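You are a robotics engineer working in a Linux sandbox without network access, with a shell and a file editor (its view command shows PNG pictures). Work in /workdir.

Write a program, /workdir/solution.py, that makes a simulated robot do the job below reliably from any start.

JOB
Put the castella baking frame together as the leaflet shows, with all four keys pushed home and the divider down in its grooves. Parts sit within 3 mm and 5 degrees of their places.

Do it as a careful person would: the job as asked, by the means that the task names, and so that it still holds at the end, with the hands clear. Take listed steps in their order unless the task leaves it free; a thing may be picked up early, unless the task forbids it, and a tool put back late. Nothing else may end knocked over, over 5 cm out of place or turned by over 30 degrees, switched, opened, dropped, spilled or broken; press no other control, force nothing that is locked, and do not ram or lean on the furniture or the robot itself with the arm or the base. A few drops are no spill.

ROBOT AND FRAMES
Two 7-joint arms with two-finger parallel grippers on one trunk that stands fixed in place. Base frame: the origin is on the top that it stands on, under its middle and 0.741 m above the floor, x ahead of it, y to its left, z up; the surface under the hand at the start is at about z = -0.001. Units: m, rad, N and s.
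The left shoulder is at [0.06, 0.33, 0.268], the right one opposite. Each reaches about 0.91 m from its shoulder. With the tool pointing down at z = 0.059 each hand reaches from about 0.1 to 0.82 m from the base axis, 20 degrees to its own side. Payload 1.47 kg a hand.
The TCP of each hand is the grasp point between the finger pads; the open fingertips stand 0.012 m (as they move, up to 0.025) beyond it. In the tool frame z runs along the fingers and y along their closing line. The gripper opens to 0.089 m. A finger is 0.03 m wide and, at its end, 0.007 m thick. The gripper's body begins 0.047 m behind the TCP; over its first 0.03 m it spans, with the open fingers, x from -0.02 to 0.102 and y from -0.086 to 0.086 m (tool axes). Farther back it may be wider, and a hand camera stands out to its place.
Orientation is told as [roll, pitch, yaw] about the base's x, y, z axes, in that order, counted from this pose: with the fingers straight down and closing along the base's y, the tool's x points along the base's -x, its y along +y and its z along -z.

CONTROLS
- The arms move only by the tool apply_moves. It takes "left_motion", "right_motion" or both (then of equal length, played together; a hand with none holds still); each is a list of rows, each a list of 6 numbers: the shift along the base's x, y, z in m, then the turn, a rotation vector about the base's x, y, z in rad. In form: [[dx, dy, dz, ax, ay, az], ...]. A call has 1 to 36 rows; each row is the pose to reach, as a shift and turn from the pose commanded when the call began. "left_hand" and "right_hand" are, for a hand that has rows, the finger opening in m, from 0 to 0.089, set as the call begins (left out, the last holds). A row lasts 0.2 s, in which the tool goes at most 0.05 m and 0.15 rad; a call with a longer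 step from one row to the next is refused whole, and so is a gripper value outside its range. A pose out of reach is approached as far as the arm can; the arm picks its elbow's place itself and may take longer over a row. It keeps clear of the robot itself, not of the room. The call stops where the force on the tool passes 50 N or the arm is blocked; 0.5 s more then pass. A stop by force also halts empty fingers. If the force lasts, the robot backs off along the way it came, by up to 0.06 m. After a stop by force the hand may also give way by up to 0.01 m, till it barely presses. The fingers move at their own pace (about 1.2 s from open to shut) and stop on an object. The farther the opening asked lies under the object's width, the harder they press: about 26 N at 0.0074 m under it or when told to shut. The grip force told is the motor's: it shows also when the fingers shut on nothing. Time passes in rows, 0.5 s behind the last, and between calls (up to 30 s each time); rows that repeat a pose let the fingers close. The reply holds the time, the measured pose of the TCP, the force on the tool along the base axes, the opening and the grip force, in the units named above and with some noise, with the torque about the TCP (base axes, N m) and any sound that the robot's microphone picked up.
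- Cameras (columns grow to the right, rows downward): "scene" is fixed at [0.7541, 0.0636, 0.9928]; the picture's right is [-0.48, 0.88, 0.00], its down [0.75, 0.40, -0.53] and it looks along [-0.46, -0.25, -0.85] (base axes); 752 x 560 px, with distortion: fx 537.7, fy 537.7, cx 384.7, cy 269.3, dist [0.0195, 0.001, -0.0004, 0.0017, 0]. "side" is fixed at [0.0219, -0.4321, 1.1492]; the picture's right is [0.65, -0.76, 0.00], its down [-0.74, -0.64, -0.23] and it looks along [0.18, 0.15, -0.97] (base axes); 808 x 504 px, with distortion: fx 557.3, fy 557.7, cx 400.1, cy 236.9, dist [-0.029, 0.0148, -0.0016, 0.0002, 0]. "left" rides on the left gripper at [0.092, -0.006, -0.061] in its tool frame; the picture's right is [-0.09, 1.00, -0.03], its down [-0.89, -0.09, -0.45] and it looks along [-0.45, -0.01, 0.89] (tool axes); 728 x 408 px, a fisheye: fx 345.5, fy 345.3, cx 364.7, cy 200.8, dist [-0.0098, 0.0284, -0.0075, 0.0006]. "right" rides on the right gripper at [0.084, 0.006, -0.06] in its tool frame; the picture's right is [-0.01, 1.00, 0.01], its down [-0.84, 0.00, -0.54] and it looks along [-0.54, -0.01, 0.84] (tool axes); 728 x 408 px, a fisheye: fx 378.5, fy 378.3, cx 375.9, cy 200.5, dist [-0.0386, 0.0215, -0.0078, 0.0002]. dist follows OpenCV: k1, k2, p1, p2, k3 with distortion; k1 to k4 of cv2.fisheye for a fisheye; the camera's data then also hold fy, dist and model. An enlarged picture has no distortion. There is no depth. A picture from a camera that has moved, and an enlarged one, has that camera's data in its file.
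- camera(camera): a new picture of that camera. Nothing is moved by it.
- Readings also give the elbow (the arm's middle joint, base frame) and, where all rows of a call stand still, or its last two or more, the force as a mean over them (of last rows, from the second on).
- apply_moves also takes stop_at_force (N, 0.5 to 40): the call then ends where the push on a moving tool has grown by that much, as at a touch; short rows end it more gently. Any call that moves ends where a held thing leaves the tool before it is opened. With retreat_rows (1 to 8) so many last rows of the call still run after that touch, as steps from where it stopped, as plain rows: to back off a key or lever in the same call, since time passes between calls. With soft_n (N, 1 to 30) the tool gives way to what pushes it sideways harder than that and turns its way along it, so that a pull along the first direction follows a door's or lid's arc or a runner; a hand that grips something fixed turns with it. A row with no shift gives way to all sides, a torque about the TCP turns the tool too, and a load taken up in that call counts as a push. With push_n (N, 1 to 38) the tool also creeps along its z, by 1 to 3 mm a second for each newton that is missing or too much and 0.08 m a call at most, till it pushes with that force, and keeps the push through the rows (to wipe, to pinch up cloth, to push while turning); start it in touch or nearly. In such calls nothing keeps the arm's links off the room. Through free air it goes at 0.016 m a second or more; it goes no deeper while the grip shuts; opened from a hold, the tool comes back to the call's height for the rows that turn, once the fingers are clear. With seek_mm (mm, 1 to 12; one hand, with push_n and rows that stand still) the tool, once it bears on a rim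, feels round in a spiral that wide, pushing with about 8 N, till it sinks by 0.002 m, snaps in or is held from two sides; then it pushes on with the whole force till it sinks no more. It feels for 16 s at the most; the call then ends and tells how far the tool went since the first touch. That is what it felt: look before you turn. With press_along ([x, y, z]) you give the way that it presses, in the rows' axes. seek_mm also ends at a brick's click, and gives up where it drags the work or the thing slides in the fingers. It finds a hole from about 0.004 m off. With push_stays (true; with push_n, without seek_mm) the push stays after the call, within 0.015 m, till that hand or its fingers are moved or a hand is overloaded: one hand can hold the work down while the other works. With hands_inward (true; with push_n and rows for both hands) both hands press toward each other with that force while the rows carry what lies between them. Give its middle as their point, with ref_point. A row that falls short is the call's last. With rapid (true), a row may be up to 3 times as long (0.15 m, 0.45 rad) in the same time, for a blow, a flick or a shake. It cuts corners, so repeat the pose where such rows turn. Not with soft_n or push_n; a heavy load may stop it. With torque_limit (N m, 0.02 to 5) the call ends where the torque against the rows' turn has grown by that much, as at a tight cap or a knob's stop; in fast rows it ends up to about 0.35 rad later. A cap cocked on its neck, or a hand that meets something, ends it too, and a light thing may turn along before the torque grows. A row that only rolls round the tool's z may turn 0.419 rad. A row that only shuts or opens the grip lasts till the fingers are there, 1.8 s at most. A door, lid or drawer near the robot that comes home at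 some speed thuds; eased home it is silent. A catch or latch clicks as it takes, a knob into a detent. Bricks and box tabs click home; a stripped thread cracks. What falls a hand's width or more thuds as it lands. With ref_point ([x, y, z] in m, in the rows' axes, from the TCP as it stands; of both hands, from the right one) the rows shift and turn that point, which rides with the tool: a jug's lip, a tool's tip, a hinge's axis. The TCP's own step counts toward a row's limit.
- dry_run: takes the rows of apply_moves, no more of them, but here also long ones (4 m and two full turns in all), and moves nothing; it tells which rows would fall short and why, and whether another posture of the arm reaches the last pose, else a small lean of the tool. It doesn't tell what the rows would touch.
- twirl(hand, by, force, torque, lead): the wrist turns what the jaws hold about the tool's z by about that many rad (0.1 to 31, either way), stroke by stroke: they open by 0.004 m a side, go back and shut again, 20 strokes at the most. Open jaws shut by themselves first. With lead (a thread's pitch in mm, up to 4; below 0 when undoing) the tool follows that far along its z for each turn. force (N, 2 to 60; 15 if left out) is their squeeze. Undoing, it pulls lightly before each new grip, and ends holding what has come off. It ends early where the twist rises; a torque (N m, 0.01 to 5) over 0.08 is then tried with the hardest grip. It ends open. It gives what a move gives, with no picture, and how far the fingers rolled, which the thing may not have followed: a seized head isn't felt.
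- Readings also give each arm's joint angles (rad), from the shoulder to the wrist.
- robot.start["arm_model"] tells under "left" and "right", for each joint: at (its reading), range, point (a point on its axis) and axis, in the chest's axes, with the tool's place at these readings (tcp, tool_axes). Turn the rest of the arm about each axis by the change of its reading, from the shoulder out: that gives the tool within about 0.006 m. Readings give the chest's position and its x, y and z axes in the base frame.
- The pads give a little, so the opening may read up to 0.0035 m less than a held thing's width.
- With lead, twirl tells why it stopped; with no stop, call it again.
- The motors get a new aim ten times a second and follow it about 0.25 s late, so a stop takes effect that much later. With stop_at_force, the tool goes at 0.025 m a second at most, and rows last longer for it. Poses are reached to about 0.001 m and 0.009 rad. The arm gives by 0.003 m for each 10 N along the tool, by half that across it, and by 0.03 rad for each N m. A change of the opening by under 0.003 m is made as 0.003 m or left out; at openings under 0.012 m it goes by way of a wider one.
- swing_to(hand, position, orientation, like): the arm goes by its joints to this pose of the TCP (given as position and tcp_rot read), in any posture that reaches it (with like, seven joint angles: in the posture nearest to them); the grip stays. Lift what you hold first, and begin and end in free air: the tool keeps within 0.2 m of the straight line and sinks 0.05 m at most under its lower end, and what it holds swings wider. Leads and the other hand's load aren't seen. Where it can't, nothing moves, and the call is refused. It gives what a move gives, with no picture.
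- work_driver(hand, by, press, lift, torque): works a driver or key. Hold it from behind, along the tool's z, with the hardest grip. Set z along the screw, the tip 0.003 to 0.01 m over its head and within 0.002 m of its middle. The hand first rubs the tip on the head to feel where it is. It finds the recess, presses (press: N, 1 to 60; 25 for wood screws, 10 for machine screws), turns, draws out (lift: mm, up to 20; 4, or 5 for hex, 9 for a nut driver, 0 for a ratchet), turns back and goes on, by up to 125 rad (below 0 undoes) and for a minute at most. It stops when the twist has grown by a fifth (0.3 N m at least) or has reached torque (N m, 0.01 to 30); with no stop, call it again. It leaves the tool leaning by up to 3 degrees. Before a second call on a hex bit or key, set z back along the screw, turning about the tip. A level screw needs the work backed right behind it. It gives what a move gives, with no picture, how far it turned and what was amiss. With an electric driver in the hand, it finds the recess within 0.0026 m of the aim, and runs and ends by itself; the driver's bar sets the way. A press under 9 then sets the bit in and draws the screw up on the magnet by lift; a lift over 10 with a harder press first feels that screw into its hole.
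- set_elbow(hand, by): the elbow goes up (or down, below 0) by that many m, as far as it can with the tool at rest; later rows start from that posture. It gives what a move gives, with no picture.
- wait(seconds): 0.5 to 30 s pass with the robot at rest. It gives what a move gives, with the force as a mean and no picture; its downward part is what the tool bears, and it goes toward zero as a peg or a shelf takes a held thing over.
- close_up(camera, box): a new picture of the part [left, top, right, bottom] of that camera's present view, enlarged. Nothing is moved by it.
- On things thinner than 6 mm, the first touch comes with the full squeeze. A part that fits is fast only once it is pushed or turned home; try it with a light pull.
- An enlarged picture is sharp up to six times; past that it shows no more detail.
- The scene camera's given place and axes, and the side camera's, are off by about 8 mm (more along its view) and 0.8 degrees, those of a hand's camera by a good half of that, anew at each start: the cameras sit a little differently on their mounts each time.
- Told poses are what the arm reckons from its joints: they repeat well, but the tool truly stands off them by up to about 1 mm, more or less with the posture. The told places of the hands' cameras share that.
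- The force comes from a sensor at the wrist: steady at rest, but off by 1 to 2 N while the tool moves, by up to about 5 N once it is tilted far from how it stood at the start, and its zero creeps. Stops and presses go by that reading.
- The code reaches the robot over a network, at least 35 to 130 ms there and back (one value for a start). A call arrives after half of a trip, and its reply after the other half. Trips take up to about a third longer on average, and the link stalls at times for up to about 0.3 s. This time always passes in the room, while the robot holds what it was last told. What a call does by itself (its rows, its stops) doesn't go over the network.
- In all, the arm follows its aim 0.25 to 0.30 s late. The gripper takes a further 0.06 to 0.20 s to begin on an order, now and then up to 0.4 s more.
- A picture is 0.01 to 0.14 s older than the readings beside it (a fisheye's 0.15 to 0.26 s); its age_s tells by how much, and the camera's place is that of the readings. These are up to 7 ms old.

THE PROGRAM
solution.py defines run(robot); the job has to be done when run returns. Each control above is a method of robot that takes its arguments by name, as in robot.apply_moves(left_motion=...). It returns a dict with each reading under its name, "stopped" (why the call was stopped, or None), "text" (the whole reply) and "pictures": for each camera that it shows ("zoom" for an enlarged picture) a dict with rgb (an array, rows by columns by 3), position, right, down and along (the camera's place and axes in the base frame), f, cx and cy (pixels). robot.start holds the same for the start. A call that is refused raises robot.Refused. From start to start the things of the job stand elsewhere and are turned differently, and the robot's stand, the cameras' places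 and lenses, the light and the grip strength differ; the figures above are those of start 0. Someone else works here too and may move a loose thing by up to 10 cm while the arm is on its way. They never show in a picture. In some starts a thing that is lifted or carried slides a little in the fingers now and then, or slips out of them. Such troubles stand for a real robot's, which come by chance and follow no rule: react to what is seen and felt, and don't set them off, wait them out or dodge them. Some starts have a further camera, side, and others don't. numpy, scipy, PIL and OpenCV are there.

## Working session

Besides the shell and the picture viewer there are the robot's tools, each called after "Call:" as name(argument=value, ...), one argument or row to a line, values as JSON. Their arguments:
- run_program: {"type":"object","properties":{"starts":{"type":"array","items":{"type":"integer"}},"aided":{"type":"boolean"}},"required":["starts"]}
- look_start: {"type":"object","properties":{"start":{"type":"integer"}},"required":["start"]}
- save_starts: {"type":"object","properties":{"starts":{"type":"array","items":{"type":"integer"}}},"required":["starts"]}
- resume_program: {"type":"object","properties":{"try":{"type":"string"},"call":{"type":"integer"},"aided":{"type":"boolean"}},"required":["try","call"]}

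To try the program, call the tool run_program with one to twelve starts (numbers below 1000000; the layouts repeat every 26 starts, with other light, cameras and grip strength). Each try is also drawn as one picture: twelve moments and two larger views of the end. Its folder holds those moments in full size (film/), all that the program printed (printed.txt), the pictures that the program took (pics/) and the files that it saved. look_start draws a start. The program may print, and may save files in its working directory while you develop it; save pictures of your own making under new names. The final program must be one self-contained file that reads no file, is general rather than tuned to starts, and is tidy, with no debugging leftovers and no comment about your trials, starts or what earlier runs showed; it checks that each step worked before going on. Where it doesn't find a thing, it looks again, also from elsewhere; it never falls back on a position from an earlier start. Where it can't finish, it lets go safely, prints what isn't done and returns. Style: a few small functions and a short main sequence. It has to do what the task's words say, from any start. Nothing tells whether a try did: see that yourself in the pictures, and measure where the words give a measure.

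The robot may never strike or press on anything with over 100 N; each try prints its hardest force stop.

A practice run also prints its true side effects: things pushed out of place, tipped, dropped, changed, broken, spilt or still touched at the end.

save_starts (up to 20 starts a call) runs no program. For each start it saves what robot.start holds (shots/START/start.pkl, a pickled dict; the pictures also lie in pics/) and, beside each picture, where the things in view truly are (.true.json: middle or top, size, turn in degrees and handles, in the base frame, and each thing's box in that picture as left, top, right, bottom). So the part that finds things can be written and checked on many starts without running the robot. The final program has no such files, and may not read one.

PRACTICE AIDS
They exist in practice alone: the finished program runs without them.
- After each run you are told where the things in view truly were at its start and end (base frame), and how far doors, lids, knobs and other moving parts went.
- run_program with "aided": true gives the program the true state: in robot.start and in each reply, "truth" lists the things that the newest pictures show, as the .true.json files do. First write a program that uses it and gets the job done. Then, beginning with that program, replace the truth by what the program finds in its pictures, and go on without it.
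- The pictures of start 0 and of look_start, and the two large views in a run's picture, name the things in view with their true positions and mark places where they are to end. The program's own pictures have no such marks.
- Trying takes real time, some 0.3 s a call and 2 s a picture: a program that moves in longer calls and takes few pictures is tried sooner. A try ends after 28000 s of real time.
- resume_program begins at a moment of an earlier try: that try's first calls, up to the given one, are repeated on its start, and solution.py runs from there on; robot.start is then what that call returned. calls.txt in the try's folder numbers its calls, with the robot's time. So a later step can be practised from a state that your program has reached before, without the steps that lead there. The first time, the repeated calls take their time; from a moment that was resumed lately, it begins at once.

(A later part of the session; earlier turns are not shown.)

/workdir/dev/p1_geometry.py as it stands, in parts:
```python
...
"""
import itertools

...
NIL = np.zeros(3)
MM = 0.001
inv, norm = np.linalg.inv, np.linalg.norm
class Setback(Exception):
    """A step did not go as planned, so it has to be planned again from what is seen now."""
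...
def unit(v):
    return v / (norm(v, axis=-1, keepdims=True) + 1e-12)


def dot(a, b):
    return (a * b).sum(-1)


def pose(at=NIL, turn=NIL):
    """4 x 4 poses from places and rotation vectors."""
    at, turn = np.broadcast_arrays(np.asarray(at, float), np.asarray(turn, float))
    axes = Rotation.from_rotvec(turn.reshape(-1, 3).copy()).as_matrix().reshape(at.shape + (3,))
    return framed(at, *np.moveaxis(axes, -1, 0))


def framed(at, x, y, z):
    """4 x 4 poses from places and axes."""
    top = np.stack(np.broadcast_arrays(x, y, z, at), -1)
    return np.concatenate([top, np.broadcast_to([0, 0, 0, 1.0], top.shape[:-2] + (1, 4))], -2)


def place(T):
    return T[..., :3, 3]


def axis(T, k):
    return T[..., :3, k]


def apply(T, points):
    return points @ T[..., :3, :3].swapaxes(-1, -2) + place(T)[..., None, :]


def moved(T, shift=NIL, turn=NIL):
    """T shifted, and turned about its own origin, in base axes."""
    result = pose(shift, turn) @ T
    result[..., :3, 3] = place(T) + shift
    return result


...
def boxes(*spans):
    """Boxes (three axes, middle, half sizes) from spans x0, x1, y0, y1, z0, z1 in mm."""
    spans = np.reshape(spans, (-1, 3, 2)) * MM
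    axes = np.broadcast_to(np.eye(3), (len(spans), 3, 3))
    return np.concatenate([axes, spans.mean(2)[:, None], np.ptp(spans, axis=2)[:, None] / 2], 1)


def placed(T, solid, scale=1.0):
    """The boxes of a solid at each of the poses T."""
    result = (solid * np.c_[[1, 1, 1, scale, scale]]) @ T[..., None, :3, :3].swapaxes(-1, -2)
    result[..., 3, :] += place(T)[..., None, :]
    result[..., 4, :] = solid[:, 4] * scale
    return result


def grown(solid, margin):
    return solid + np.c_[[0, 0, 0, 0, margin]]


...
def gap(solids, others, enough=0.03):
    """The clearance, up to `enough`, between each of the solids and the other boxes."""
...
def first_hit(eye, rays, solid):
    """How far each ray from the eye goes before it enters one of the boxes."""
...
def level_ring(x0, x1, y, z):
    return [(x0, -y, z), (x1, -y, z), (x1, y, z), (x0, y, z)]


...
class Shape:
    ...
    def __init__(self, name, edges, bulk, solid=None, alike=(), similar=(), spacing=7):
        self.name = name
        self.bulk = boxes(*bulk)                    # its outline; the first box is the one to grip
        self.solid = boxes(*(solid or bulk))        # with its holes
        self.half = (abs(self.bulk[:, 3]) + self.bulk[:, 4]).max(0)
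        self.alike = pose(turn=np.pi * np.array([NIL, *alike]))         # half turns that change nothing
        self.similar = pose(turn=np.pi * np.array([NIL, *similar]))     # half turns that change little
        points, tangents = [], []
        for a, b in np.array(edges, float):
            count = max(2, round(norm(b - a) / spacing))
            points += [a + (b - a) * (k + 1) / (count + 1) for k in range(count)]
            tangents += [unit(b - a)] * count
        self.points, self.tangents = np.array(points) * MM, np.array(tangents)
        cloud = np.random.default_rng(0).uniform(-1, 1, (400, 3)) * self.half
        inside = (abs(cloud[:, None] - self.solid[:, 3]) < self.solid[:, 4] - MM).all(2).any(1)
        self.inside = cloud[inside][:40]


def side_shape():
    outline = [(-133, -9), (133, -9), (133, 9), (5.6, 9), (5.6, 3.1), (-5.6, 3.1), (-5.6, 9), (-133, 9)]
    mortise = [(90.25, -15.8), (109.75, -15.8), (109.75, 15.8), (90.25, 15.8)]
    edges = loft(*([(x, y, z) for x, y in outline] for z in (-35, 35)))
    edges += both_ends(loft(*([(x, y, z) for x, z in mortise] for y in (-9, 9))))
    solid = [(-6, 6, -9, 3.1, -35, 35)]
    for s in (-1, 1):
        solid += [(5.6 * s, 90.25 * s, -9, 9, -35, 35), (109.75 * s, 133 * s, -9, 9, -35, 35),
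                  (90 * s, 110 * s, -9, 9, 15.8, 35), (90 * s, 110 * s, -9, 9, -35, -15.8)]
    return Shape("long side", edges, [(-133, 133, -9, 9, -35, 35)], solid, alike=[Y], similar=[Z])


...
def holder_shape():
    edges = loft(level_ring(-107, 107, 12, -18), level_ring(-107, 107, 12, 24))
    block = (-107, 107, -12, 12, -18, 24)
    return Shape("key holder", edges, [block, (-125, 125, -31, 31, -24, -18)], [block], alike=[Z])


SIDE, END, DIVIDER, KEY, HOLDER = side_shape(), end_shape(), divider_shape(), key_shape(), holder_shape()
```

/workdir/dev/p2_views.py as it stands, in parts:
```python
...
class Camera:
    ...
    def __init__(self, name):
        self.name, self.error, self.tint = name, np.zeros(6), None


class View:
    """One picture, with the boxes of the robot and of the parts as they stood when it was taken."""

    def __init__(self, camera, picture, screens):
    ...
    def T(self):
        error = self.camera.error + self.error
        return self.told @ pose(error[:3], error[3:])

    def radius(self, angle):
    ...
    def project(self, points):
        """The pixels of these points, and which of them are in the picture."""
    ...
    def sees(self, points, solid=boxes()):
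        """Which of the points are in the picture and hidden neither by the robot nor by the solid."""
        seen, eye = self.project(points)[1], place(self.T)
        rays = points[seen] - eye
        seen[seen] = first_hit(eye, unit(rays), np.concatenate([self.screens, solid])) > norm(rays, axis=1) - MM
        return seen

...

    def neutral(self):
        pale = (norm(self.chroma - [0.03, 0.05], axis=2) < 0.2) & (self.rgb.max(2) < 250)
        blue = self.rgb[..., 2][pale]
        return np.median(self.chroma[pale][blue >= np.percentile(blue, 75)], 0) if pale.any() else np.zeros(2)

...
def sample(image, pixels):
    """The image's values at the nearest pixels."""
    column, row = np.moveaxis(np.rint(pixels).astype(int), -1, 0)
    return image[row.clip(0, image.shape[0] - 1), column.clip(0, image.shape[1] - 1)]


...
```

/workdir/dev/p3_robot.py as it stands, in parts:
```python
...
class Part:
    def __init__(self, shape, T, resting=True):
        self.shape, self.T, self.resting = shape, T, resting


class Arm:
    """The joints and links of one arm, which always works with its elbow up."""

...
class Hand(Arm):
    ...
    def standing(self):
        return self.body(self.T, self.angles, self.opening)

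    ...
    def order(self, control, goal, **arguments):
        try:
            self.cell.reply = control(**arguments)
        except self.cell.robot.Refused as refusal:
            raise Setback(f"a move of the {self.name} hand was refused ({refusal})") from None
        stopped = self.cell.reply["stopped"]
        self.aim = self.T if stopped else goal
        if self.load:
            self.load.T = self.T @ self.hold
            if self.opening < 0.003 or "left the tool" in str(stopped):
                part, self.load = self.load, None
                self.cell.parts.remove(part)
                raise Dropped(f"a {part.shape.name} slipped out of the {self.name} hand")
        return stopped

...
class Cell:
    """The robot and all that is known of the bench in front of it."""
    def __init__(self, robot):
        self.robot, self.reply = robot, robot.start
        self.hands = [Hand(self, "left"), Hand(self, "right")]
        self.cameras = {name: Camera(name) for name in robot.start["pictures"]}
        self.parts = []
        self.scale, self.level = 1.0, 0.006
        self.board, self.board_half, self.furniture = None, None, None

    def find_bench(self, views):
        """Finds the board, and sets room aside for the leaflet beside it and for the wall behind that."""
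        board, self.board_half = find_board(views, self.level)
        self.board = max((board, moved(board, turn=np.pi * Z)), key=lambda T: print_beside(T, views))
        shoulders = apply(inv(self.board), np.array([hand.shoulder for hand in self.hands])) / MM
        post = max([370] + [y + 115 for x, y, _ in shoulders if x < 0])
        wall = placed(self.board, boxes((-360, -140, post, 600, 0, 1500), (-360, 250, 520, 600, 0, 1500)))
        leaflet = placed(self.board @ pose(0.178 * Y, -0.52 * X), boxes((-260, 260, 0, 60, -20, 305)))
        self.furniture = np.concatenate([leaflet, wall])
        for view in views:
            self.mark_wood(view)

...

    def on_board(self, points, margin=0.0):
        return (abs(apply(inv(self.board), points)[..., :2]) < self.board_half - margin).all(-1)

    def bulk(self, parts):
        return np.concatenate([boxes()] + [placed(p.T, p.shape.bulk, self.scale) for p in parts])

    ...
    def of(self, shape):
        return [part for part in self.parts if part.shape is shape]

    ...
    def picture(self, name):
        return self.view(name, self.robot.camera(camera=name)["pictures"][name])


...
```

```bash
cd /workdir; python - <<'E'
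p='/workdir/dev/p3_robot.py'; s=open(p).read()
a=s.index('        shoulders = apply(inv(self.board)'); b=s.index('        leaflet = placed(')
s=s[:a]+'''        wall = placed(self.board, boxes((-360, -140, 370, 600, 0, 1500), (-360, 250, 520, 600, 0, 1500)))
        wall[:, 3] += axis(self.board, 1) * (0.014 - gap(wall[:, None], self.arms_at_start)).clip(0)[:, None]
'''+s[b:]
s=s.replace('''        self.parts = []
''','''        self.arms_at_start = np.concatenate([hand.standing() for hand in self.hands])
        self.parts = []
''')
s=s.replace('''        self.shape, self.T, self.resting = shape, T, resting
''','''        self.shape, self.T, self.resting = shape, T, resting

    def nudge(self, by):
        self.T = moved(self.T, by[:3], by[3:])
''')
s=s.replace('''    def on_board(self''','''    def nudge(self, by):
        self.level, self.scale = self.level + by[0], self.scale + by[1]

    def settled(self, shape, T):
        """The poses T, raised or lowered to rest on the board."""
        return moved(T, Z * (self.level + self.scale * abs(T[..., 2, :3]) @ shape.half - T[..., 2, 3])[..., None])

    def on_board(self''')
open(p,'w').write(s)
p='/workdir/dev/p2_views.py'; s=open(p).read()
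s=s.replace('''np.zeros(6), None

''','''np.zeros(6), None

    def nudge(self, by):
        self.error = self.error + by

''',1)
s=s.replace('''        error = self.camera.error + self.error
        return self.told @ pose(error[:3], error[3:])
''','''        return moved(self.told @ pose(*self.camera.error.reshape(2, 3)), *self.error.reshape(2, 3))

    def nudge(self, by):
        self.error = self.error + by
''')
open(p,'w').write(s)
p='/workdir/dev/p1_geometry.py'; s=open(p).read()
a=s.index('def pose(at=NIL'); b=s.index('def place(T)')
s=s[:a]+'''def pose(at=NIL, turn=NIL):
    """4 x 4 poses from places and rotation vectors."""
    turn = np.array(turn, float)
    T = np.zeros(np.broadcast_shapes(np.shape(at), turn.shape)[:-1] + (4, 4))
    T[..., :3, :3] = Rotation.from_rotvec(turn.reshape(-1, 3)).as_matrix().reshape(turn.shape + (3,))
    T[..., :3, 3], T[..., 3, 3] = at, 1
    return T


def framed(at, x, y, z):
    """4 x 4 poses from places and axes."""
    top = np.stack(np.broadcast_arrays(x, y, z, at), -1)
    return np.concatenate([top, np.broadcast_to([0, 0, 0, 1.0], top.shape[:-2] + (1, 4))], -2)


'''+s[b:]
a=s.index('        cloud = np.random'); b=s.index('def side_shape')
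s=s[:a]+'''        around = unit(np.array(list(itertools.product((-2, -0.7, 0.7, 2), repeat=3))))
        self.inward = self.contains(self.points[:, None] + 2.5 * MM * around) @ around
        cloud = np.random.default_rng(0).uniform(-1, 1, (400, 3)) * self.half
        self.inside = cloud[self.contains(cloud, MM)][:48]

    def contains(self, points, margin=0.0):
        return (abs(points[..., None, :] - self.solid[:, 3]) < self.solid[:, 4] - margin).all(-1).any(-1)


'''+s[b:]
open(p,'w').write(s)
E
cat > dev/p4_vision.py <<'E'
from p3_robot import *


# ---------------------------------------------------------------- fitting parts to pictures

SLIDING = np.diag([0.01, 0.01, 0, 0, 0, 0.1])
FREE = np.diag([0.01, 0.01, 0.005, 0.1, 0.1, 0.3])
IN_FINGERS = np.diag([0.005, 0.001, 0.005, 0.015, 0.1, 0.015])


def find_edges(cell, view, part, solid, reach):
    """Looks across the part's visible edges for those in the picture.

    Returns the indices and places of the edge points, the directions looked in, how far off the
    picture's edges lie, how clear they are, and the size of a pixel there.
    """
    points = apply(part.T, part.shape.points * cell.scale)
    tangents, inward = (v @ part.T[:3, :3].T for v in (part.shape.tangents, part.shape.inward))
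    across = np.cross(tangents, unit(points - place(view.T)))
    index = np.flatnonzero(view.sees(points, solid) & (norm(across, axis=1) > 0.25))
    if len(index) < 4:
        return None
    points, across = points[index], (unit(across) * np.where(dot(across, inward) < 0, -1, 1)[:, None])[index]
    pixels, beside, ahead = view.project(np.array([points, points + across * MM, points + tangents[index] * MM]))[0]
    grain = MM / norm(beside - pixels, axis=1)
    span = np.clip(reach / grain, 1.8, 30)[:, None]
    steps = np.arange(-int(span.max()) - 4, int(span.max()) + 5)
    grid = pixels[:, None] + steps[:, None] * unit(beside - pixels)[:, None]
    colour = sum(cv2.remap(view.rgb, (grid + k * unit(ahead - pixels)[:, None]).astype(np.float32), None,
                           cv2.INTER_LINEAR, borderMode=cv2.BORDER_REPLICATE) for k in (-1.5, 0, 1.5)) / 3
    slope = norm(colour[:, 2:] - colour[:, :-2], axis=2)
    before, here, after = slope[:, :-2], slope[:, 1:-1], slope[:, 2:]
    contrast = here / (norm(colour[:, 2:-2], axis=2) + 60)
    wood = sample(view.wood, grid)
    clear = contrast ** 2 / (contrast ** 2 + 0.05 ** 2) * wood[:, 4:] * (1 - 0.3 * wood[:, :-4])
    offset = steps[2:-2] + (after - before) / np.maximum(4 * here - 2 * before - 2 * after, 1e-6)
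    clear *= (here > before) & (here >= after) & (abs(offset) < span)
    best = np.arange(len(index)), np.argmax(clear * np.exp(-(steps[2:-2] / span) ** 2), axis=1)
    return index, points, across, offset[best].clip(-40, 40) * grain, clear[best], grain


def freedom(cell, part):
    """How the part may be off its pose, as columns of shifts and turns."""
    for hand in cell.hands:
        if hand.load is part and not part.resting:
            return np.kron(np.eye(2), hand.T[:3, :3]) @ IN_FINGERS
    return SLIDING if part.resting else FREE


def fit(cell, views, parts, reaches, anchor=None, calibrate=False):
    """Moves the parts and nudges the views till their edges agree, looking so many mm far in each round.

    The anchor is a view that stays put sideways. To calibrate, the cameras' errors, the board's
    level and the parts' scale are fitted too.
    """
    spreads = {part: freedom(cell, part) for part in parts}
    spreads[cell] = np.diag([0.02, 0.1, 0, 0, 0, 0]) * calibrate
    for view in views:
        spreads[view] = np.diag([0, 0, 1, 1, 1, 1] if view is anchor else [1, 1, 1, 2.5, 2.5, 2.5]) * 0.7 * MM
        spreads[view.camera] = np.diag([8, 8, 8, 14, 14, 14]) * MM * calibrate
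    slots = {owner: np.arange(6) + 6 * k for k, owner in enumerate(spreads)}
    state = np.concatenate([np.linalg.pinv(spreads[o]) @ getattr(o, "error", np.zeros(6)) for o in spreads])
    for reach in np.array(reaches) * MM:
        normal, pull, solid = np.eye(len(state)), -state, cell.solid({*cell.parts, *parts})
        for view, part in itertools.product(views, parts):
            if found := find_edges(cell, view, part, solid, reach):
                _, points, across, miss, clear, grain = found
                lens, lever = view.T, points - place(part.T)
                blind = -np.c_[across, np.cross(points - place(lens), across)]
                growth = dot(across, lever + Z * part.resting * (part.T[2, 3] - cell.level)) / cell.scale
                effects = {part: np.c_[across, np.cross(lever, across)], view: blind,
                           view.camera: blind @ np.kron(np.eye(2), lens[:3, :3]),
                           cell: np.c_[across[:, 2] * part.resting, growth, np.zeros((len(points), 4))]}
                effect = np.hstack([effects[owner] @ spreads[owner] for owner in effects])
                weight = clear / (1 + (miss / np.hypot(0.4 * grain, 0.3 * reach)) ** 2) / np.hypot(1.5 * grain, MM) ** 2
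                slot = np.concatenate([slots[owner] for owner in effects])
                normal[np.ix_(slot, slot)] += effect.T * weight @ effect
                pull[slot] += effect.T * weight @ miss
        step = np.linalg.solve(normal, pull)
        state += step
        for owner, spread in spreads.items():
            owner.nudge(spread @ step[slots[owner]])
        for part in {*cell.parts, *parts}:
            part.T = cell.settled(part.shape, part.T) if part.resting else part.T


def support(cell, views, part):
    """How well the pictures bear the part out, from 0 to 1, and on how many edge points that rests."""
    hits, counts, solid = np.zeros(3), np.zeros(3), cell.solid({*cell.parts, part})
    for view in views:
        if found := find_edges(cell, view, part, solid, MM):
            index, _, _, miss, clear, grain = found
            kind = abs(part.shape.tangents[index]).argmax(1)
            hits += np.bincount(kind, np.minimum(clear / 0.5, 1) * (abs(miss) < np.hypot(grain, 0.5 * MM)), 3)
            counts += np.bincount(kind, minlength=3)
    weights = np.sqrt(counts)
    return hits / np.maximum(counts, 1) @ weights / max(weights.sum(), 1), counts.sum()


# ---------------------------------------------------------------- searching for parts

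def edge_field(view, blur):
    """The direction (as a doubled angle) and clearness of the wood's edges around each pixel."""
    bright = norm(view.rgb, axis=2) + 60
    gx, gy = (cv2.Sobel(view.rgb, cv2.CV_32F, *order) / 4 for order in ((1, 0), (0, 1)))
    field = np.dstack([dot(gx, gx) - dot(gy, gy), 2 * dot(gx, gy)])
    field *= (cv2.dilate(view.wood, np.ones((3, 3))) / (norm(field, axis=2) + (0.08 * bright) ** 2))[..., None]
    return cv2.GaussianBlur(field, (0, 0), blur) * max(1, blur / 1.5)


def rating(cell, views, shape, at):
    """A function that rates poses of the shape near a place by the edges and wood that the pictures show."""
    fields = [edge_field(view, np.clip(2 * MM * view.focal[0] / norm(at - place(view.T)), 1.2, 7)) for view in views]
    kind = abs(shape.tangents).argmax(1)
    odds = np.bincount(kind)[kind] ** -0.5
    picked = np.random.default_rng(0).choice(len(kind), 64, replace=False, p=odds / odds.sum())
    local = np.concatenate([shape.points[picked], shape.points[picked] + MM * shape.tangents[picked], shape.inside[:24]])

    def rate(poses):
        points, total, looks = apply(poses, local * cell.scale).astype(np.float32), 0, 0.5
        for view, field in zip(views, fields):
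            pixels, seen = view.project(points)
            x, y = np.moveaxis(unit(pixels[:, 64:128] - pixels[:, :64]), -1, 0)
            edges = dot(sample(field, pixels[:, :64]), np.stack([y * y - x * x, -2 * x * y], -1)).clip(0)
            bare = 1 - sample(view.maybe_wood, pixels[:, 128:])
            total += (edges * seen[:, :64]).mean(1) - 0.5 * (bare * seen[:, 128:]).mean(1)
            looks += seen.mean(1)
        return total / looks

    return rate


def evolve(poses, rate, shape, spread, rounds=6):
    """The best distinct poses that come of varying the best of these again and again."""
    rng, scores = np.random.default_rng(0), rate(poses)
    for k in range(rounds + 1):
        order = np.argsort(-scores)[:600]
        marks = np.c_[place(poses[order]), (abs(poses[order, :3, :3]) * shape.half).reshape(-1, 9)]
        beaten = np.tril(norm(marks[:, None] - marks, axis=2) < 8 * MM, -1).any(1)
        kept = order[~beaten][:max(4, 24 - 4 * k)]
        if k == rounds:
            return poses[kept]
        steps = rng.normal(size=(300 // len(kept), len(kept), 6)) @ spread.T * 0.6 * 0.72 ** k
        young = moved(poses[kept], steps[..., :3], steps[..., 3:]).reshape(-1, 4, 4)
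        poses, scores = np.concatenate([poses[kept], young]), np.r_[scores[kept], rate(young)]


class Hull:
    """The cubes over the board that look like wood in all pictures, or all but a few."""
    CUBE = 0.005

    def __init__(self, cell, views):
        corner = np.r_[-cell.board_half - 0.14, cell.level - cell.board[2, 3] - 0.007]
        self.T, self.size = cell.board @ pose(corner), (np.r_[-2 * corner[:2], 0.13] / self.CUBE).astype(int)
        cubes = np.argwhere(np.ones(self.size - 2)) + 1
        misses, hits = np.zeros((2, len(cubes)))
        for view in views:
            pixels, seen = view.project(apply(self.T, cubes * self.CUBE).astype(np.float32))
            misses += seen * (1 - sample(cv2.dilate(view.maybe_wood, np.ones((5, 5))), pixels))
            hits += seen * sample(view.wood, pixels)
            cubes, hits, misses = (a[misses < len(views) / 4] for a in (cubes, hits, misses))
        self.odds = np.zeros(self.size)
        self.odds[tuple(cubes.T)] = (hits / (hits + 3 * misses + 1)) * (hits > 2.5)

    def clear(self, solid):
        cubes = np.argwhere(self.odds)
        offsets = apply(self.T, cubes * self.CUBE)[:, None] - solid[:, 3]
        self.odds[tuple(cubes[(abs(dot(offsets[:, :, None], solid[:, :3])) < solid[:, 4]).all(2).any(1)].T)] = 0

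    def fill(self, points):
        cubes = np.rint(apply(inv(self.T), points) / self.CUBE).astype(int).clip(0, self.size - 1)
        return self.odds[tuple(np.moveaxis(cubes, -1, 0))].mean(-1)

    def guesses(self, cell, shape, faces, resting):
        """Poses of the shape, on one of these faces, that lie well inside the hull."""
        rng, cubes, count = np.random.default_rng(0), np.argwhere(self.odds > 0.35), 60000
        if not len(cubes):
            raise Setback(f"no {shape.name} is in sight")
        at = apply(self.T, (rng.choice(cubes, count) + rng.uniform(-0.5, 0.5, (count, 3))) * self.CUBE)
        poses = pose(at, Z * rng.uniform(0, 2 * np.pi, (count, 1))) @ rng.choice(faces, count)
        poses = cell.settled(shape, poses) if resting else poses
        return poses[np.argsort(-self.fill(apply(poses, shape.inside * cell.scale)))[:1500]]


STANDING = pose(turn=[NIL])


def best_fit(cell, views, shape, poses, resting):
    """The part that fits the pictures best from one of the poses, and its support."""
    parts = [Part(shape, T @ flip, resting) for T in poses for flip in shape.similar]
    scores = []
    for part in parts:
        errors = [view.error for view in views]
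        fit(cell, views, [part], (4, 3, 2, 1))
        scores.append(support(cell, views, part)[0])
        for view, error in zip(views, errors):
            view.error = error
    return parts[np.argmax(scores)], scores


def find(cell, views, hull, shape, faces=STANDING, resting=True):
    guesses = hull.guesses(cell, shape, faces, resting)
    poses = evolve(guesses, rating(cell, views, shape, place(guesses[0])), shape, SLIDING if resting else FREE)
    return best_fit(cell, views, shape, poses[:2], resting)
E
python - <<'E'
p='/workdir/dev/p2_views.py'; s=open(p).read()
s=s.replace('''    def neutral(self):''','''    @functools.cached_property
    def maybe_wood(self):
        """Where there is wood, or where the robot may hide some."""
        rays = self.rays(8)
        hidden = np.isfinite(first_hit(place(self.T), rays.reshape(-1, 3), grown(self.screens, 2 * MM)))
        return np.maximum(self.wood, cv2.resize(hidden.reshape(rays.shape[:2]).astype(np.float32), self.size))

    def neutral(self):''')
s=s.replace('''        T = self.T
        local =''','''        T = self.T.astype(points.dtype)
        local =''')
open(p,'w').write(s)
p='/workdir/dev/p1_geometry.py'; s=open(p).read()
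s=s.replace("import itertools","import functools\nimport itertools"); open(p,'w').write(s)
E
cat > tmp/off.py <<'E'
import sys,pickle,glob,time; sys.path[:0]=['dev','tmp']
from p4_vision import *
np.set_printoptions(precision=2,suppress=True,linewidth=170)
class R: pass
NAMES={'long frame side':SIDE,'short frame end':END,'loaf divider':DIVIDER,'frame key':KEY,'key holder':HOLDER}
LOGS={int(f.split('start')[1].split('/')[0]):f for f in sorted(glob.glob('runs/01[0-3]*/log.pkl'))}
def true_parts(tr):
    return [Part(NAMES[t['name']],pose(t['centre'],Z*np.radians(t['yaw']+(0 if 'long' in t['name'] else 90)))) for t in tr if t['name'] in NAMES]
def load(s):
    r=R(); r.start,log,tr=pickle.load(open(LOGS[s],'rb')); cell=Cell(r)
    V=[cell.view(n,p) for n,p in r.start['pictures'].items()]; cell.find_bench(V); W=[]; cur=V
    for n,p,rep in log:
        cell.reply=rep; cur.append(cell.view(n,p))
        if n=='side': cur=W; cell.find_bench(V)
    return cell,V,W,true_parts(tr),tr
def err(p,TP):
    c=[t for t in TP if t.shape is p.shape]
    if not c: return np.zeros(4)
    t=min(c,key=lambda t:norm(place(t.T)-place(p.T)))
    d=min((inv(t.T@a)@p.T for a in p.shape.alike),key=lambda d:-np.trace(d))
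    return np.r_[place(d)/MM,np.degrees(np.arctan2(d[1,0],d[0,0]))]
def show(cell,v,k=2,parts=None,crop=True):
    im=cv2.resize(v.lens['rgb'][...,::-1].copy(),None,fx=k,fy=k,interpolation=cv2.INTER_CUBIC); S=cell.solid(cell.parts); Q=[]
    for p in parts or cell.parts:
        P=apply(p.T,p.shape.points*cell.scale); q=(v.project(P[v.sees(P,S)])[0]+.5)*k-.5; Q+=list(q)
        for x in q: cv2.circle(im,tuple((x*16).round().astype(int)),16,(255,255,0),-1,cv2.LINE_AA,4)
    if crop and len(Q):
        a=(np.min(Q,0)-30*k/2).clip(0).astype(int); b=(np.max(Q,0)+30*k/2).astype(int); im=im[a[1]:b[1],a[0]:b[0]]
    return im
def sheet(ims,n=3,W=600,H=420,out='tmp/a.jpg'):
    c=np.zeros((H*((len(ims)+n-1)//n),W*n,3),np.uint8)
    for i,im in enumerate(ims):
        f=min(W/im.shape[1],H/im.shape[0]); im=cv2.resize(im,(int(im.shape[1]*f),int(im.shape[0]*f)),interpolation=cv2.INTER_AREA)
        c[i//n*H:i//n*H+im.shape[0],i%n*W:i%n*W+im.shape[1]]=im
    cv2.imwrite(out,c)
E
cat > tmp/t3.py <<'E'
from off import *
for s in map(int,sys.argv[1:]):
    cell,V,W,TP,tr=load(s); t0=time.time(); V=[v for v in V[:4] if v.camera.name in('left','right')]+V[4:]
    hull=Hull(cell,V); print(s,'hull',(hull.odds>.35).sum(),time.time()-t0)
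    for k,shape in enumerate((SIDE,SIDE,HOLDER,END,END,DIVIDER)):
        p,sc=find(cell,V,hull,shape); cell.parts.append(p); print(shape.name,np.array(sc),err(p,TP),round(time.time()-t0,1))
        if k==1:
            fit(cell,V,cell.parts,(14,12,10,8,6,5,4,3,2,2),calibrate=True); hull=Hull(cell,V); print(cell.level,cell.scale,[support(cell,V,p)[0].round(2) for p in cell.parts])
        hull.clear(grown(cell.bulk(cell.parts),2*MM))
    fit(cell,V,cell.parts,(4,3,2,2,1,1),calibrate=True)
    for p in cell.parts: print('  ',p.shape.name,err(p,TP),support(cell,V,p))
    sheet([show(cell,v) for v in V[2:][::2]+V[-1:]][:6])
E
python tmp/t3.py 11
```

```text
11 hull 94327 0.8521370887756348
long side [0.5  0.42 0.56 0.57] [ 1.46  2.23 -1.   -0.18] 2.5
long side [0.5  0.45 0.23 0.24] [ 1.33 -0.67 -1.    0.18] 4.2
0.004623650107710643 1.0161247706801364 [np.float64(0.9), np.float64(0.79)]
key holder [0.58 0.32] [-11.43   2.94  -1.99  -0.11] 7.0
short end [0.9 0.9] [-0.28 -0.2  -1.81 -0.29] 8.7
short end [0.9  0.41] [-0.28  0.19 -1.81  0.22] 10.2
divider [0.82 0.42] [ 0.17  0.32 -1.81 -0.49] 11.9
   long side [ 0.89 -0.75 -1.4  -0.06] (np.float64(0.9009593508033842), np.float64(1809.0))
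   long side [ 0.08 -0.   -1.4  -0.1 ] (np.float64(0.8631968439007862), np.float64(1899.0))
   key holder [-11.41   2.81  -1.62  -0.13] (np.float64(0.5967988884820636), np.float64(698.0))
   short end [-0.16 -0.09 -1.4  -0.3 ] (np.float64(0.8975816842712535), np.float64(1775.0))
   short end [-0.11  0.19 -1.4   0.16] (np.float64(0.8985727105419491), np.float64(1990.0))
   divider [ 0.08  0.01 -1.4  -0.47] (np.float64(0.8142786483981408), np.float64(843.0))
```

```bash
cd /workdir; cat >> tmp/t3.py <<'E'
    H=cell.of(HOLDER); vs=sorted(V,key=lambda v:-v.sees(apply(H[0].T,HOLDER.points)).mean()/norm(place(v.T)-place(H[0].T)))
    sheet([show(cell,v,3,H) for v in vs[:6]])
E
python tmp/t3.py 20
```

```text
20 hull 76516 0.8949410915374756
long side [0.28 0.24 0.19 0.19] [ 0.46 -0.65 -1.    0.45] 2.5
long side [0.19 0.18 0.3  0.29] [ 1.33  0.06 -1.    0.81] 4.2
0.009287926263152118 0.921843389939896 [np.float64(0.87), np.float64(0.79)]
key holder [0.41 0.37] [11.19  1.97 -0.59  0.56] 7.1
short end [0.88 0.9 ] [-0.34  0.35 -0.45  0.05] 8.6
short end [0.88 0.48] [-0.14 -0.54 -0.45  0.25] 10.2
divider [0.85 0.47] [ 0.04 -0.76 -0.45 -0.25] 11.7
   long side [-0.06 -0.02  0.11  0.38] (np.float64(0.8755138956409486), np.float64(2011.0))
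   long side [0.34 0.42 0.11 0.47] (np.float64(0.8705691874600809), np.float64(1422.0))
   key holder [10.96  2.9  -0.04  0.38] (np.float64(0.4191088792559163), np.float64(853.0))
   short end [-0.49  0.32  0.11  0.06] (np.float64(0.8949167561913937), np.float64(1968.0))
   short end [-0.25 -0.52  0.11  0.26] (np.float64(0.891017456769738), np.float64(1526.0))
   divider [-0.09 -0.7   0.11 -0.22] (np.float64(0.8529316809935787), np.float64(962.0))
```

View /workdir/tmp/a.jpg

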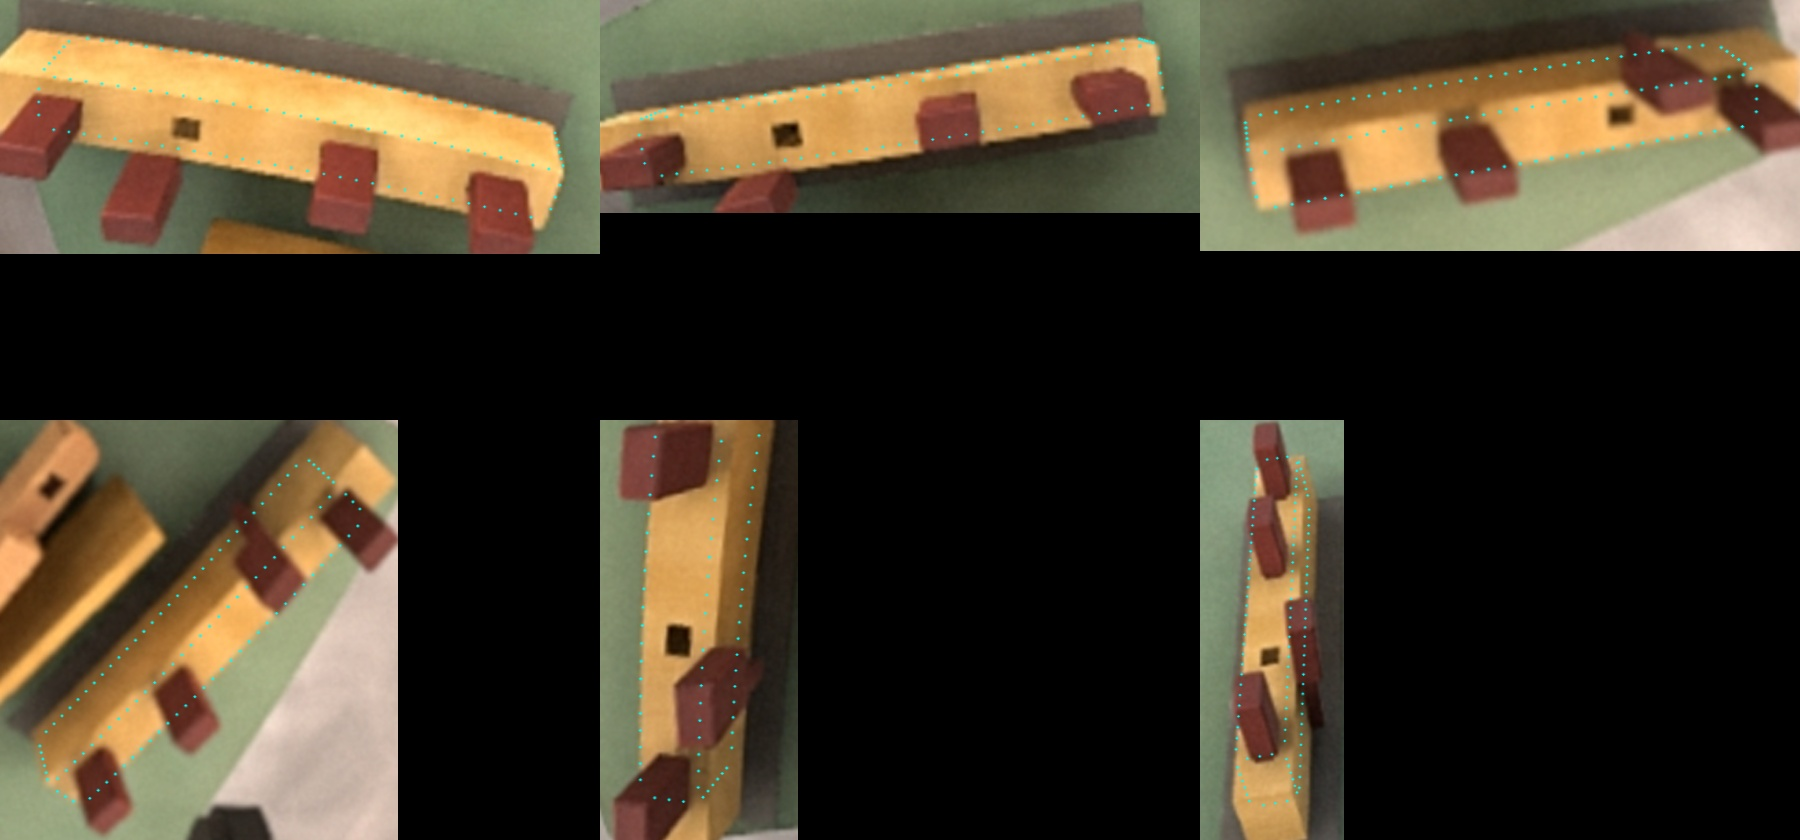

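```bash
cd /workdir; python - <<'E'
p='/workdir/dev/p1_geometry.py'; s=open(p).read()
s=s.replace("level_ring(-107, 107, 12, -18), level_ring(-107, 107, 12, 24)","level_ring(-119, 119, 15, -18), level_ring(-119, 119, 15, 24)").replace("(-107, 107, -12, 12, -18, 24)","(-119, 119, -15, 15, -18, 24)")
open(p,'w').write(s)
E
cat > tmp/t3.py <<'E'
from off import *
for s in map(int,sys.argv[1:]):
    cell,V,W,TP,tr=load(s); t0=time.time(); V=[v for v in V[:4] if v.camera.name in('left','right')]+V[4:]
    hull=Hull(cell,V); S={}
    for k,shape in enumerate((SIDE,SIDE,HOLDER,END,END,DIVIDER,KEY,KEY,KEY,KEY)):
        p,sc=find(cell,V,hull,shape,resting=shape is not KEY); cell.parts.append(p); S[p]=np.array(sc)
        if k==1:
            fit(cell,V,cell.parts,(14,12,10,8,6,5,4,3,2,2),calibrate=True); hull=Hull(cell,V)
        hull.clear(grown(cell.bulk(cell.parts),2*MM))
    fit(cell,V+W,cell.parts,(4,3,2,2,1,1),calibrate=True)
    b=[t for t in tr if 'board' in t['name']][0]
    print(s,'t',round(time.time()-t0),'level',round(cell.level,4),b['foot_top_z'],'scale',round(cell.scale,4),[max(t['size'])/.266 for t in tr if 'long' in t['name']][0],[c.error/MM for n,c in cell.cameras.items() if n in('left','right')])
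    for p in cell.parts: print('  ',p.shape.name,err(p,TP),np.array(support(cell,V,p)),S[p])
    for v in V+W: v.__dict__.pop('maybe_wood',None)
    pickle.dump(([(p.shape.name,p.T,p.resting) for p in cell.parts],cell.level,cell.scale,{n:c.error for n,c in cell.cameras.items()},[v.error for v in V+W]),open(f'tmp/cal{s}.pkl','wb'))
E
export OMP_NUM_THREADS=1 OPENBLAS_NUM_THREADS=1; python tmp/t3.py 20 0 > tmp/o1.txt & python tmp/t3.py 23 7 > tmp/o2.txt; wait; cat tmp/o1.txt tmp/o2.txt
```

```text
20 t 20 level 0.0101 [-0.001, 0.01] scale 0.9213 0.9210526315789473 [array([-2.33,  6.55, -0.36, -7.28,  7.43, -4.77]), array([-0.47, -0.18,  4.8 , -0.64,  4.26, -3.41])]
   long side [0.03 0.02 0.35 0.38] [   0.87 2012.  ] [0.28 0.24 0.19 0.19]
   long side [0.04 0.36 0.35 0.51] [   0.87 1416.  ] [0.19 0.18 0.3  0.29]
   key holder [-0.3  -0.38  0.22  0.31] [  0.86 824.  ] [0.76 0.48]
   short end [-0.44  0.23  0.35  0.08] [   0.89 1962.  ] [0.88 0.9 ]
   short end [-0.13 -0.29  0.35  0.27] [   0.89 1507.  ] [0.88 0.48]
   divider [ 0.03 -0.43  0.35 -0.17] [  0.85 794.  ] [0.85 0.42]
   key [-0.6  -0.26 -0.43 -0.39] [  0.81 698.  ] [0.31 0.31 0.7  0.78]
   key [  -2.57  -72.14   11.72 -178.68] [  0.26 523.  ] [0.32 0.3  0.29 0.28]
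   key [  -0.42   -0.46   -1.39 -177.78] [  0.83 353.  ] [0.79 0.79 0.3  0.25]
   key [ 0.59 -0.19 -1.4   0.72] [  0.83 348.  ] [0.29 0.29 0.8  0.8 ]
0 t 20 level 0.0109 [-0.001, 0.01] scale 0.9713 0.9736842105263158 [array([ 2.47, -0.9 ,  3.94, -7.47, -6.5 ,  4.6 ]), array([-2.74,  1.19, -0.95, -2.54, -3.69,  3.84])]
   long side [ 0.75 -0.46 -0.06  0.02] [   0.79 1511.  ] [0.59 0.5  0.52 0.6 ]
   long side [ 0.35 -0.38 -0.06  0.36] [   0.83 1793.  ] [0.49 0.59 0.42 0.39]
   key holder [ 0.11 -0.36  0.26  0.11] [  0.8 863. ] [0.78 0.49]
   short end [ 0.2  -0.05 -0.06 -0.13] [   0.87 1912.  ] [0.87 0.85]
   short end [-0.01 -0.47 -0.06  0.35] [   0.86 1724.  ] [0.86 0.45]
   divider [-0.54  0.47 -0.06 -0.29] [   0.75 1092.  ] [0.76 0.56]
   key [140.03 230.2    1.86 -25.5 ] [  0.4 868. ] [0.4  0.39 0.37 0.38]
   key [0.09 0.82 0.55 1.11] [  0.78 275.  ] [0.71 0.72 0.37 0.36]
   key [ 0.7   6.54 -0.57  1.86] [  0.59 397.  ] [0.48 0.41 0.54 0.57]
   key [121.03 297.92  -5.23 -46.86] [  0.39 898.  ] [0.36 0.37 0.38 0.38]
23 t 21 level 0.0052 [-0.007, 0.005] scale 1.0719 1.0714285714285712 [array([-4.79, -2.14,  1.19,  0.44,  4.08,  8.45]), array([ -2.62,   4.52,   3.16,  -5.77,  -8.59, -12.98])]
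   long side [ 0.65 -0.98 -0.26  0.15] [   0.76 1716.  ] [0.31 0.3  0.35 0.32]
   long side [-0.35  0.04 -0.26 -0.19] [   0.84 2135.  ] [0.31 0.3  0.32 0.28]
   key holder [-0.34 -0.57 -0.05 -0.16] [   0.68 1064.  ] [0.64 0.19]
   short end [-0.04  0.67 -0.26 -0.37] [   0.88 1754.  ] [0.83 0.83]
   short end [-0.04  0.67 -0.26 -0.37] [   0.88 1754.  ] [0.83 0.83]
   divider [ 0.43  0.51 -0.26  0.37] [   0.77 1052.  ] [0.75 0.4 ]
   key [-113.2  -263.67   -0.75  167.58] [  0.37 901.  ] [0.36 0.3  0.33 0.31]
   key [  -6.55 -640.43  -41.78  124.45] [  0.39 776.  ] [0.3  0.29 0.33 0.34]
   key [-101.53 -322.47  -17.56  141.53] [  0.37 990.  ] [0.29 0.26 0.38 0.33]
   key [ -17.81 -617.31  -23.96  124.73] [  0.32 974.  ] [0.32 0.28 0.24 0.24]
7 t 19 level 0.004 [-0.009, 0.003] scale 0.9412 0.9398496240601504 [array([ 1.44, -2.12,  0.6 , -3.65,  3.44, -2.22]), array([-2.04, -0.88, -3.32, -2.06,  4.63,  3.04])]
   long side [0.24 0.9  0.96 0.42] [   0.88 2318.  ] [0.34 0.36 0.34 0.35]
   long side [-0.19 -0.37  0.96 -0.05] [   0.84 1679.  ] [0.33 0.31 0.32 0.33]
   key holder [0.69 0.21 0.6  0.38] [  0.79 796.  ] [0.8  0.55]
   short end [-1.12 -0.8   0.96 -0.33] [   0.9 2054. ] [0.89 0.86]
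   short end [ 1.33  0.45  0.96 -0.31] [   0.87 1749.  ] [0.86 0.46]
   divider [-1.03 -0.18  0.96  0.11] [  0.82 931.  ] [0.8  0.32]
   key [ 1.26 -0.23  0.06 -0.76] [  0.84 374.  ] [0.84 0.84 0.81 0.81]
   key [ 0.91 -0.47  0.17  0.41] [  0.84 401.  ] [0.83 0.83 0.84 0.84]
   key [   0.54    0.16    1.53 -179.98] [  0.84 418.  ] [0.83 0.83 0.54 0.52]
   key [  1.17   0.54   1.16 178.36] [  0.79 352.  ] [0.77 0.77 0.56 0.49]
```

```bash
cd /workdir; python - <<'E'
p='/workdir/dev/p4_vision.py'; s=open(p).read()
a=s.index('class Hull:'); b=s.index('STANDING =')
s=s[:a]+'''class Hull:
    """The cubes over the board that look like wood in all pictures, or all but a few."""
    CUBE = 0.005

    def __init__(self, cell, views, slack):
        corner = np.r_[-cell.board_half - 0.14, cell.level - cell.board[2, 3] - 0.012]
        self.T, self.size = cell.board @ pose(corner), (np.r_[-2 * corner[:2], 0.16] / self.CUBE).astype(int)
        cubes = np.argwhere(np.ones(self.size - 2)) + 1
        points, misses = apply(self.T, cubes * self.CUBE).astype(np.float32), np.zeros(len(cubes))
        for view in views:
            pixels, seen = view.project(points)
            misses += seen * (1 - sample(cv2.dilate(view.maybe_wood, np.ones((slack, slack))), pixels))
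            cubes, points, misses = (a[misses < 2.5] for a in (cubes, points, misses))
        self.cell, self.views, self.cubes, self.points, self.misses = cell, views, cubes, points, misses
        self.odds = np.zeros(self.size)

    def update(self):
        """Rates each cube by the wood seen through it that no known part accounts for."""
        known, hits = np.concatenate([grown(self.cell.bulk(self.cell.parts), MM), self.cell.furniture[:1]]), 0
        for view in self.views:
            pixels, seen = view.project(self.points)
            ahead = first_hit(place(view.T), unit(self.points - place(view.T)), known)
            hits += seen * sample(view.wood, pixels) * np.where(np.isinf(ahead), 1, 0.03)
        inside = (abs(dot((self.points[:, None] - known[:, 3])[:, :, None], known[:, :3])) < known[:, 4]).all(2).any(1)
        self.odds[tuple(self.cubes.T)] = 0.45 ** self.misses * (1 - 0.7 ** hits) * ~inside

    def fill(self, shape, poses):
        cubes = np.rint(apply(inv(self.T) @ poses, shape.inside * self.cell.scale) / self.CUBE).astype(int)
        return self.odds[tuple(np.moveaxis(cubes.clip(0, self.size - 1), -1, 0))].mean(-1)

    def guesses(self, shape, faces, resting, count=40000):
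        """Poses of the shape, on one of these faces, that lie well inside the hull."""
        rng, odds = np.random.default_rng(0), self.odds[tuple(self.cubes.T)] ** 3 + 1e-9
        if not len(odds):
            raise Setback(f"no {shape.name} is in sight")
        at = rng.choice(self.points, count, p=odds / odds.sum()) + rng.normal(0, 3 * MM, (count, 3))
        poses = pose(at, Z * rng.uniform(0, 2 * np.pi, (count, 1))) @ rng.choice(faces, count) @ pose(-shape.bulk[0, 3])
        poses = self.cell.settled(shape, poses) if resting else poses
        return poses[np.argsort(-self.fill(shape, poses))[:1500]]


'''+s[b:]
a=s.index('def find(cell')
s=s[:a]+'''def find(cell, views, hull, shape, faces=STANDING, resting=True):
    hull.update()
    guesses = hull.guesses(shape, faces, resting)
    rate = rating(cell, views, shape, place(guesses[0]))
    poses = evolve(guesses, lambda T: rate(T) + 0.4 * hull.fill(shape, T), shape, SLIDING if resting else FREE)
    return best_fit(cell, views, shape, poses[:2], resting)
'''
open(p,'w').write(s)
E
sed -i 's/hull=Hull(cell,V); S/hull=Hull(cell,V,7); S/; s/hull=Hull(cell,V)$/hull=Hull(cell,V,3)/; /hull.clear/d' tmp/t3.py
python - <<'E'
p='/workdir/tmp/t3.py'; s=open(p).read()
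s=s.replace("""    for p in cell.parts: print('  ',p.shape.name,err(p,TP),np.array(support(cell,V,p)),S[p])
""","""    print('  ',np.array([support(cell,V,p)[0] for p in cell.parts]),'flips',[int(abs(err(p,TP)[3])>90) for p in cell.parts])
    for p in cell.parts:
        e=err(p,TP)
        if abs(e[:3]).max()>1.8 or abs((e[3]+90)%180-90)>3 or any(q is not p and norm(place(q.T)-place(p.T))<.01 for q in cell.parts): print('   BAD',p.shape.name,e,S[p])
""").replace(",[c.error/MM for n,c in cell.cameras.items() if n in('left','right')]","")
open(p,'w').write(s)
E
export OMP_NUM_THREADS=1 OPENBLAS_NUM_THREADS=1; python tmp/t3.py 20 0 1 6 3 > tmp/o1.txt 2>&1 & python tmp/t3.py 23 7 11 13 9 > tmp/o2.txt 2>&1; wait; cat tmp/o1.txt tmp/o2.txt
```

```text
20 t 30 level 0.0099 [-0.001, 0.01] scale 0.922 0.9210526315789473
   [0.5  0.87 0.76 0.89 0.89 0.85 0.24 0.28 0.35 0.28] flips [1, 0, 0, 0, 0, 0, 0, 0, 0, 0]
   BAD long side [  -9.12    0.23    0.15 -179.5 ] [0.19 0.19 0.2  0.2 ]
   BAD key [-135.25  166.52   53.5    17.98] [0.26 0.22 0.23 0.2 ]
   BAD key [-70.84 185.54  53.74  13.23] [0.28 0.28 0.22 0.22]
   BAD key [ 26.54 261.6   53.23 -23.13] [0.34 0.39 0.26 0.27]
   BAD key [ 36.9  217.38  57.53  19.75] [0.26 0.24 0.23 0.23]
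0 t 30 level 0.011 [-0.001, 0.01] scale 0.9712 0.9736842105263158
   [0.79 0.83 0.81 0.87 0.86 0.75 0.12 0.41 0.76 0.74] flips [0, 0, 0, 0, 0, 0, 1, 1, 0, 0]
   BAD key [-148.9   967.9    22.96  103.43] [0.   0.   0.05 0.07]
   BAD key [229.84 893.04  52.49 -98.95] [0.28 0.32 0.35 0.34]
   BAD key [ 0.03 -0.59  1.34  3.79] [0.59 0.59 0.68 0.68]
1 t 29 level 0.0122 [0.0, 0.012] scale 0.9498 0.9473684210526315
   [0.91 0.86 0.77 0.9  0.92 0.8  0.76 0.35 0.48 0.22] flips [0, 0, 0, 0, 0, 0, 0, 0, 1, 1]
   BAD key [   6.18 -115.05  -33.13  -21.42] [0.38 0.4  0.34 0.34]
   BAD key [ -13.55  195.42   39.88 -101.43] [0.43 0.43 0.29 0.38]
   BAD key [134.73 160.5   16.31 157.05] [0.29 0.3  0.3  0.3 ]
6 t 24 level 0.0047 [-0.007, 0.005] scale 1.0102 1.0112781954887218
   [0.73 0.65 0.58 0.69 0.6  0.6  0.56 0.56 0.31 0.31] flips [0, 0, 0, 0, 0, 0, 1, 1, 0, 0]
   BAD long side [2.02 0.07 0.04 0.46] [0.43 0.49 0.44 0.4 ]
   BAD long side [ 3.36 -2.66  0.04  0.39] [0.44 0.4  0.33 0.31]
   BAD key holder [-6.23 -3.09 -0.07  1.28] [0.5  0.18]
   BAD short end [-0.3  -3.28  0.04  1.22] [0.57 0.29]
   BAD divider [-6.13 -2.08  0.04  0.53] [0.59]
   BAD key [ -5.91   5.39  -5.73 176.83] [0.61 0.61 0.27 0.28]
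   BAD key [ -6.46   4.13  -7.13 176.97] [0.5  0.51 0.28 0.26]
   BAD key [150.31 259.3   51.01  11.02] [0.28 0.25 0.31 0.3 ]
   BAD key [104.7  251.81  49.23   6.81] [0.24 0.22 0.29 0.28]
3 t 31 level 0.0055 [-0.006, 0.006] scale 0.975 0.9736842105263158
   [0.87 0.85 0.77 0.93 0.91 0.82 0.36 0.25 0.31 0.23] flips [0, 0, 0, 0, 0, 0, 1, 1, 0, 0]
   BAD key [ -87.46 -916.36   49.82 -177.7 ] [0.3  0.28 0.29 0.34]
   BAD key [  -2.84 -905.01   33.59 -103.33] [0.25 0.26 0.21 0.18]
   BAD key [  23.64 -897.3    41.7    76.75] [0.2  0.15 0.33 0.29]
   BAD key [ -61.72 -920.7    29.18    0.16] [0.22 0.18 0.21 0.18]
23 t 33 level 0.0054 [-0.007, 0.005] scale 1.0721 1.0714285714285712
   [0.89 0.9  0.75 0.94 0.91 0.84 0.38 0.41 0.41 0.36] flips [0, 0, 0, 0, 0, 0, 0, 0, 0, 1]
   BAD key [-126.09  225.72   23.59  -89.9 ] [0.34 0.33 0.38 0.35]
   BAD key [-12.92 225.63  20.36 -78.81] [0.34 0.29 0.42 0.35]
   BAD key [-17.16 224.93   3.16  -4.92] [0.37 0.36 0.4  0.39]
   BAD key [-170.94  148.77   41.28 -109.19] [0.35 0.36 0.33 0.3 ]
7 t 26 level 0.0037 [-0.009, 0.003] scale 0.9426 0.9398496240601504
   [0.87 0.33 0.29 0.89 0.86 0.83 0.38 0.41 0.49 0.4 ] flips [0, 0, 0, 0, 0, 0, 0, 1, 0, 1]
   BAD long side [-371.51   76.09    0.65   67.68] [0.3  0.32 0.35 0.33]
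   BAD key holder [-67.55 737.73   0.28  40.25] [0.28 0.28]
   BAD key [   5.54 -814.23  -18.17   -3.57] [0.45 0.42 0.39 0.37]
   BAD key [  70.53 -655.25  -20.31  131.26] [0.36 0.37 0.29 0.26]
   BAD key [ 29.97 205.04  55.73  -2.47] [0.4  0.43 0.49 0.47]
   BAD key [  -5.16    6.9    -6.4  -151.69] [0.38 0.41 0.36 0.35]
11 t 28 level 0.0055 [-0.006, 0.006] scale 1.0198 1.018796992481203
   [0.89 0.86 0.85 0.9  0.9  0.81 0.3  0.32 0.54 0.33] flips [0, 0, 0, 0, 0, 0, 0, 0, 0, 0]
   BAD key [ 64.05 202.46  39.08   4.49] [0.3  0.3  0.33 0.3 ]
   BAD key [ 35.2  199.13  37.66  12.05] [0.32 0.31 0.   0.  ]
   BAD key [-0.6  -0.6   7.37 -1.04] [0.49 0.48 0.24 0.24]
   BAD key [105.1  201.1   44.09 -20.71] [0.29 0.31 0.34 0.3 ]
13 t 28 level 0.0049 [-0.007, 0.004] scale 1.0617 1.0601503759398494
   [0.85 0.87 0.8  0.88 0.82 0.72 0.49 0.46 0.53 0.83] flips [0, 0, 0, 0, 0, 0, 1, 1, 0, 0]
   BAD key [  51.04  222.49   41.15 -137.89] [0.4  0.4  0.44 0.39]
   BAD key [ 35.06 221.95  14.87 174.83] [0.23 0.3  0.   0.  ]
   BAD key [-25.98 182.51  24.72 -14.44] [0.55 0.54 0.54 0.51]
9 t 28 level 0.0121 [-0.001, 0.011] scale 0.9789 0.9774436090225563
   [0.89 0.87 0.81 0.94 0.91 0.82 0.83 0.45 0.31 0.  ] flips [0, 0, 0, 0, 0, 0, 0, 1, 1, 1]
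   BAD key [150.37 131.08  49.46 171.32] [0.38 0.36 0.42 0.4 ]
   BAD key [ 170.7   111.1    31.76 -141.59] [0.35 0.32 0.   0.  ]
   BAD key [ 122.37  131.94    5.74 -125.02] [0. 0. 0. 0.]
```

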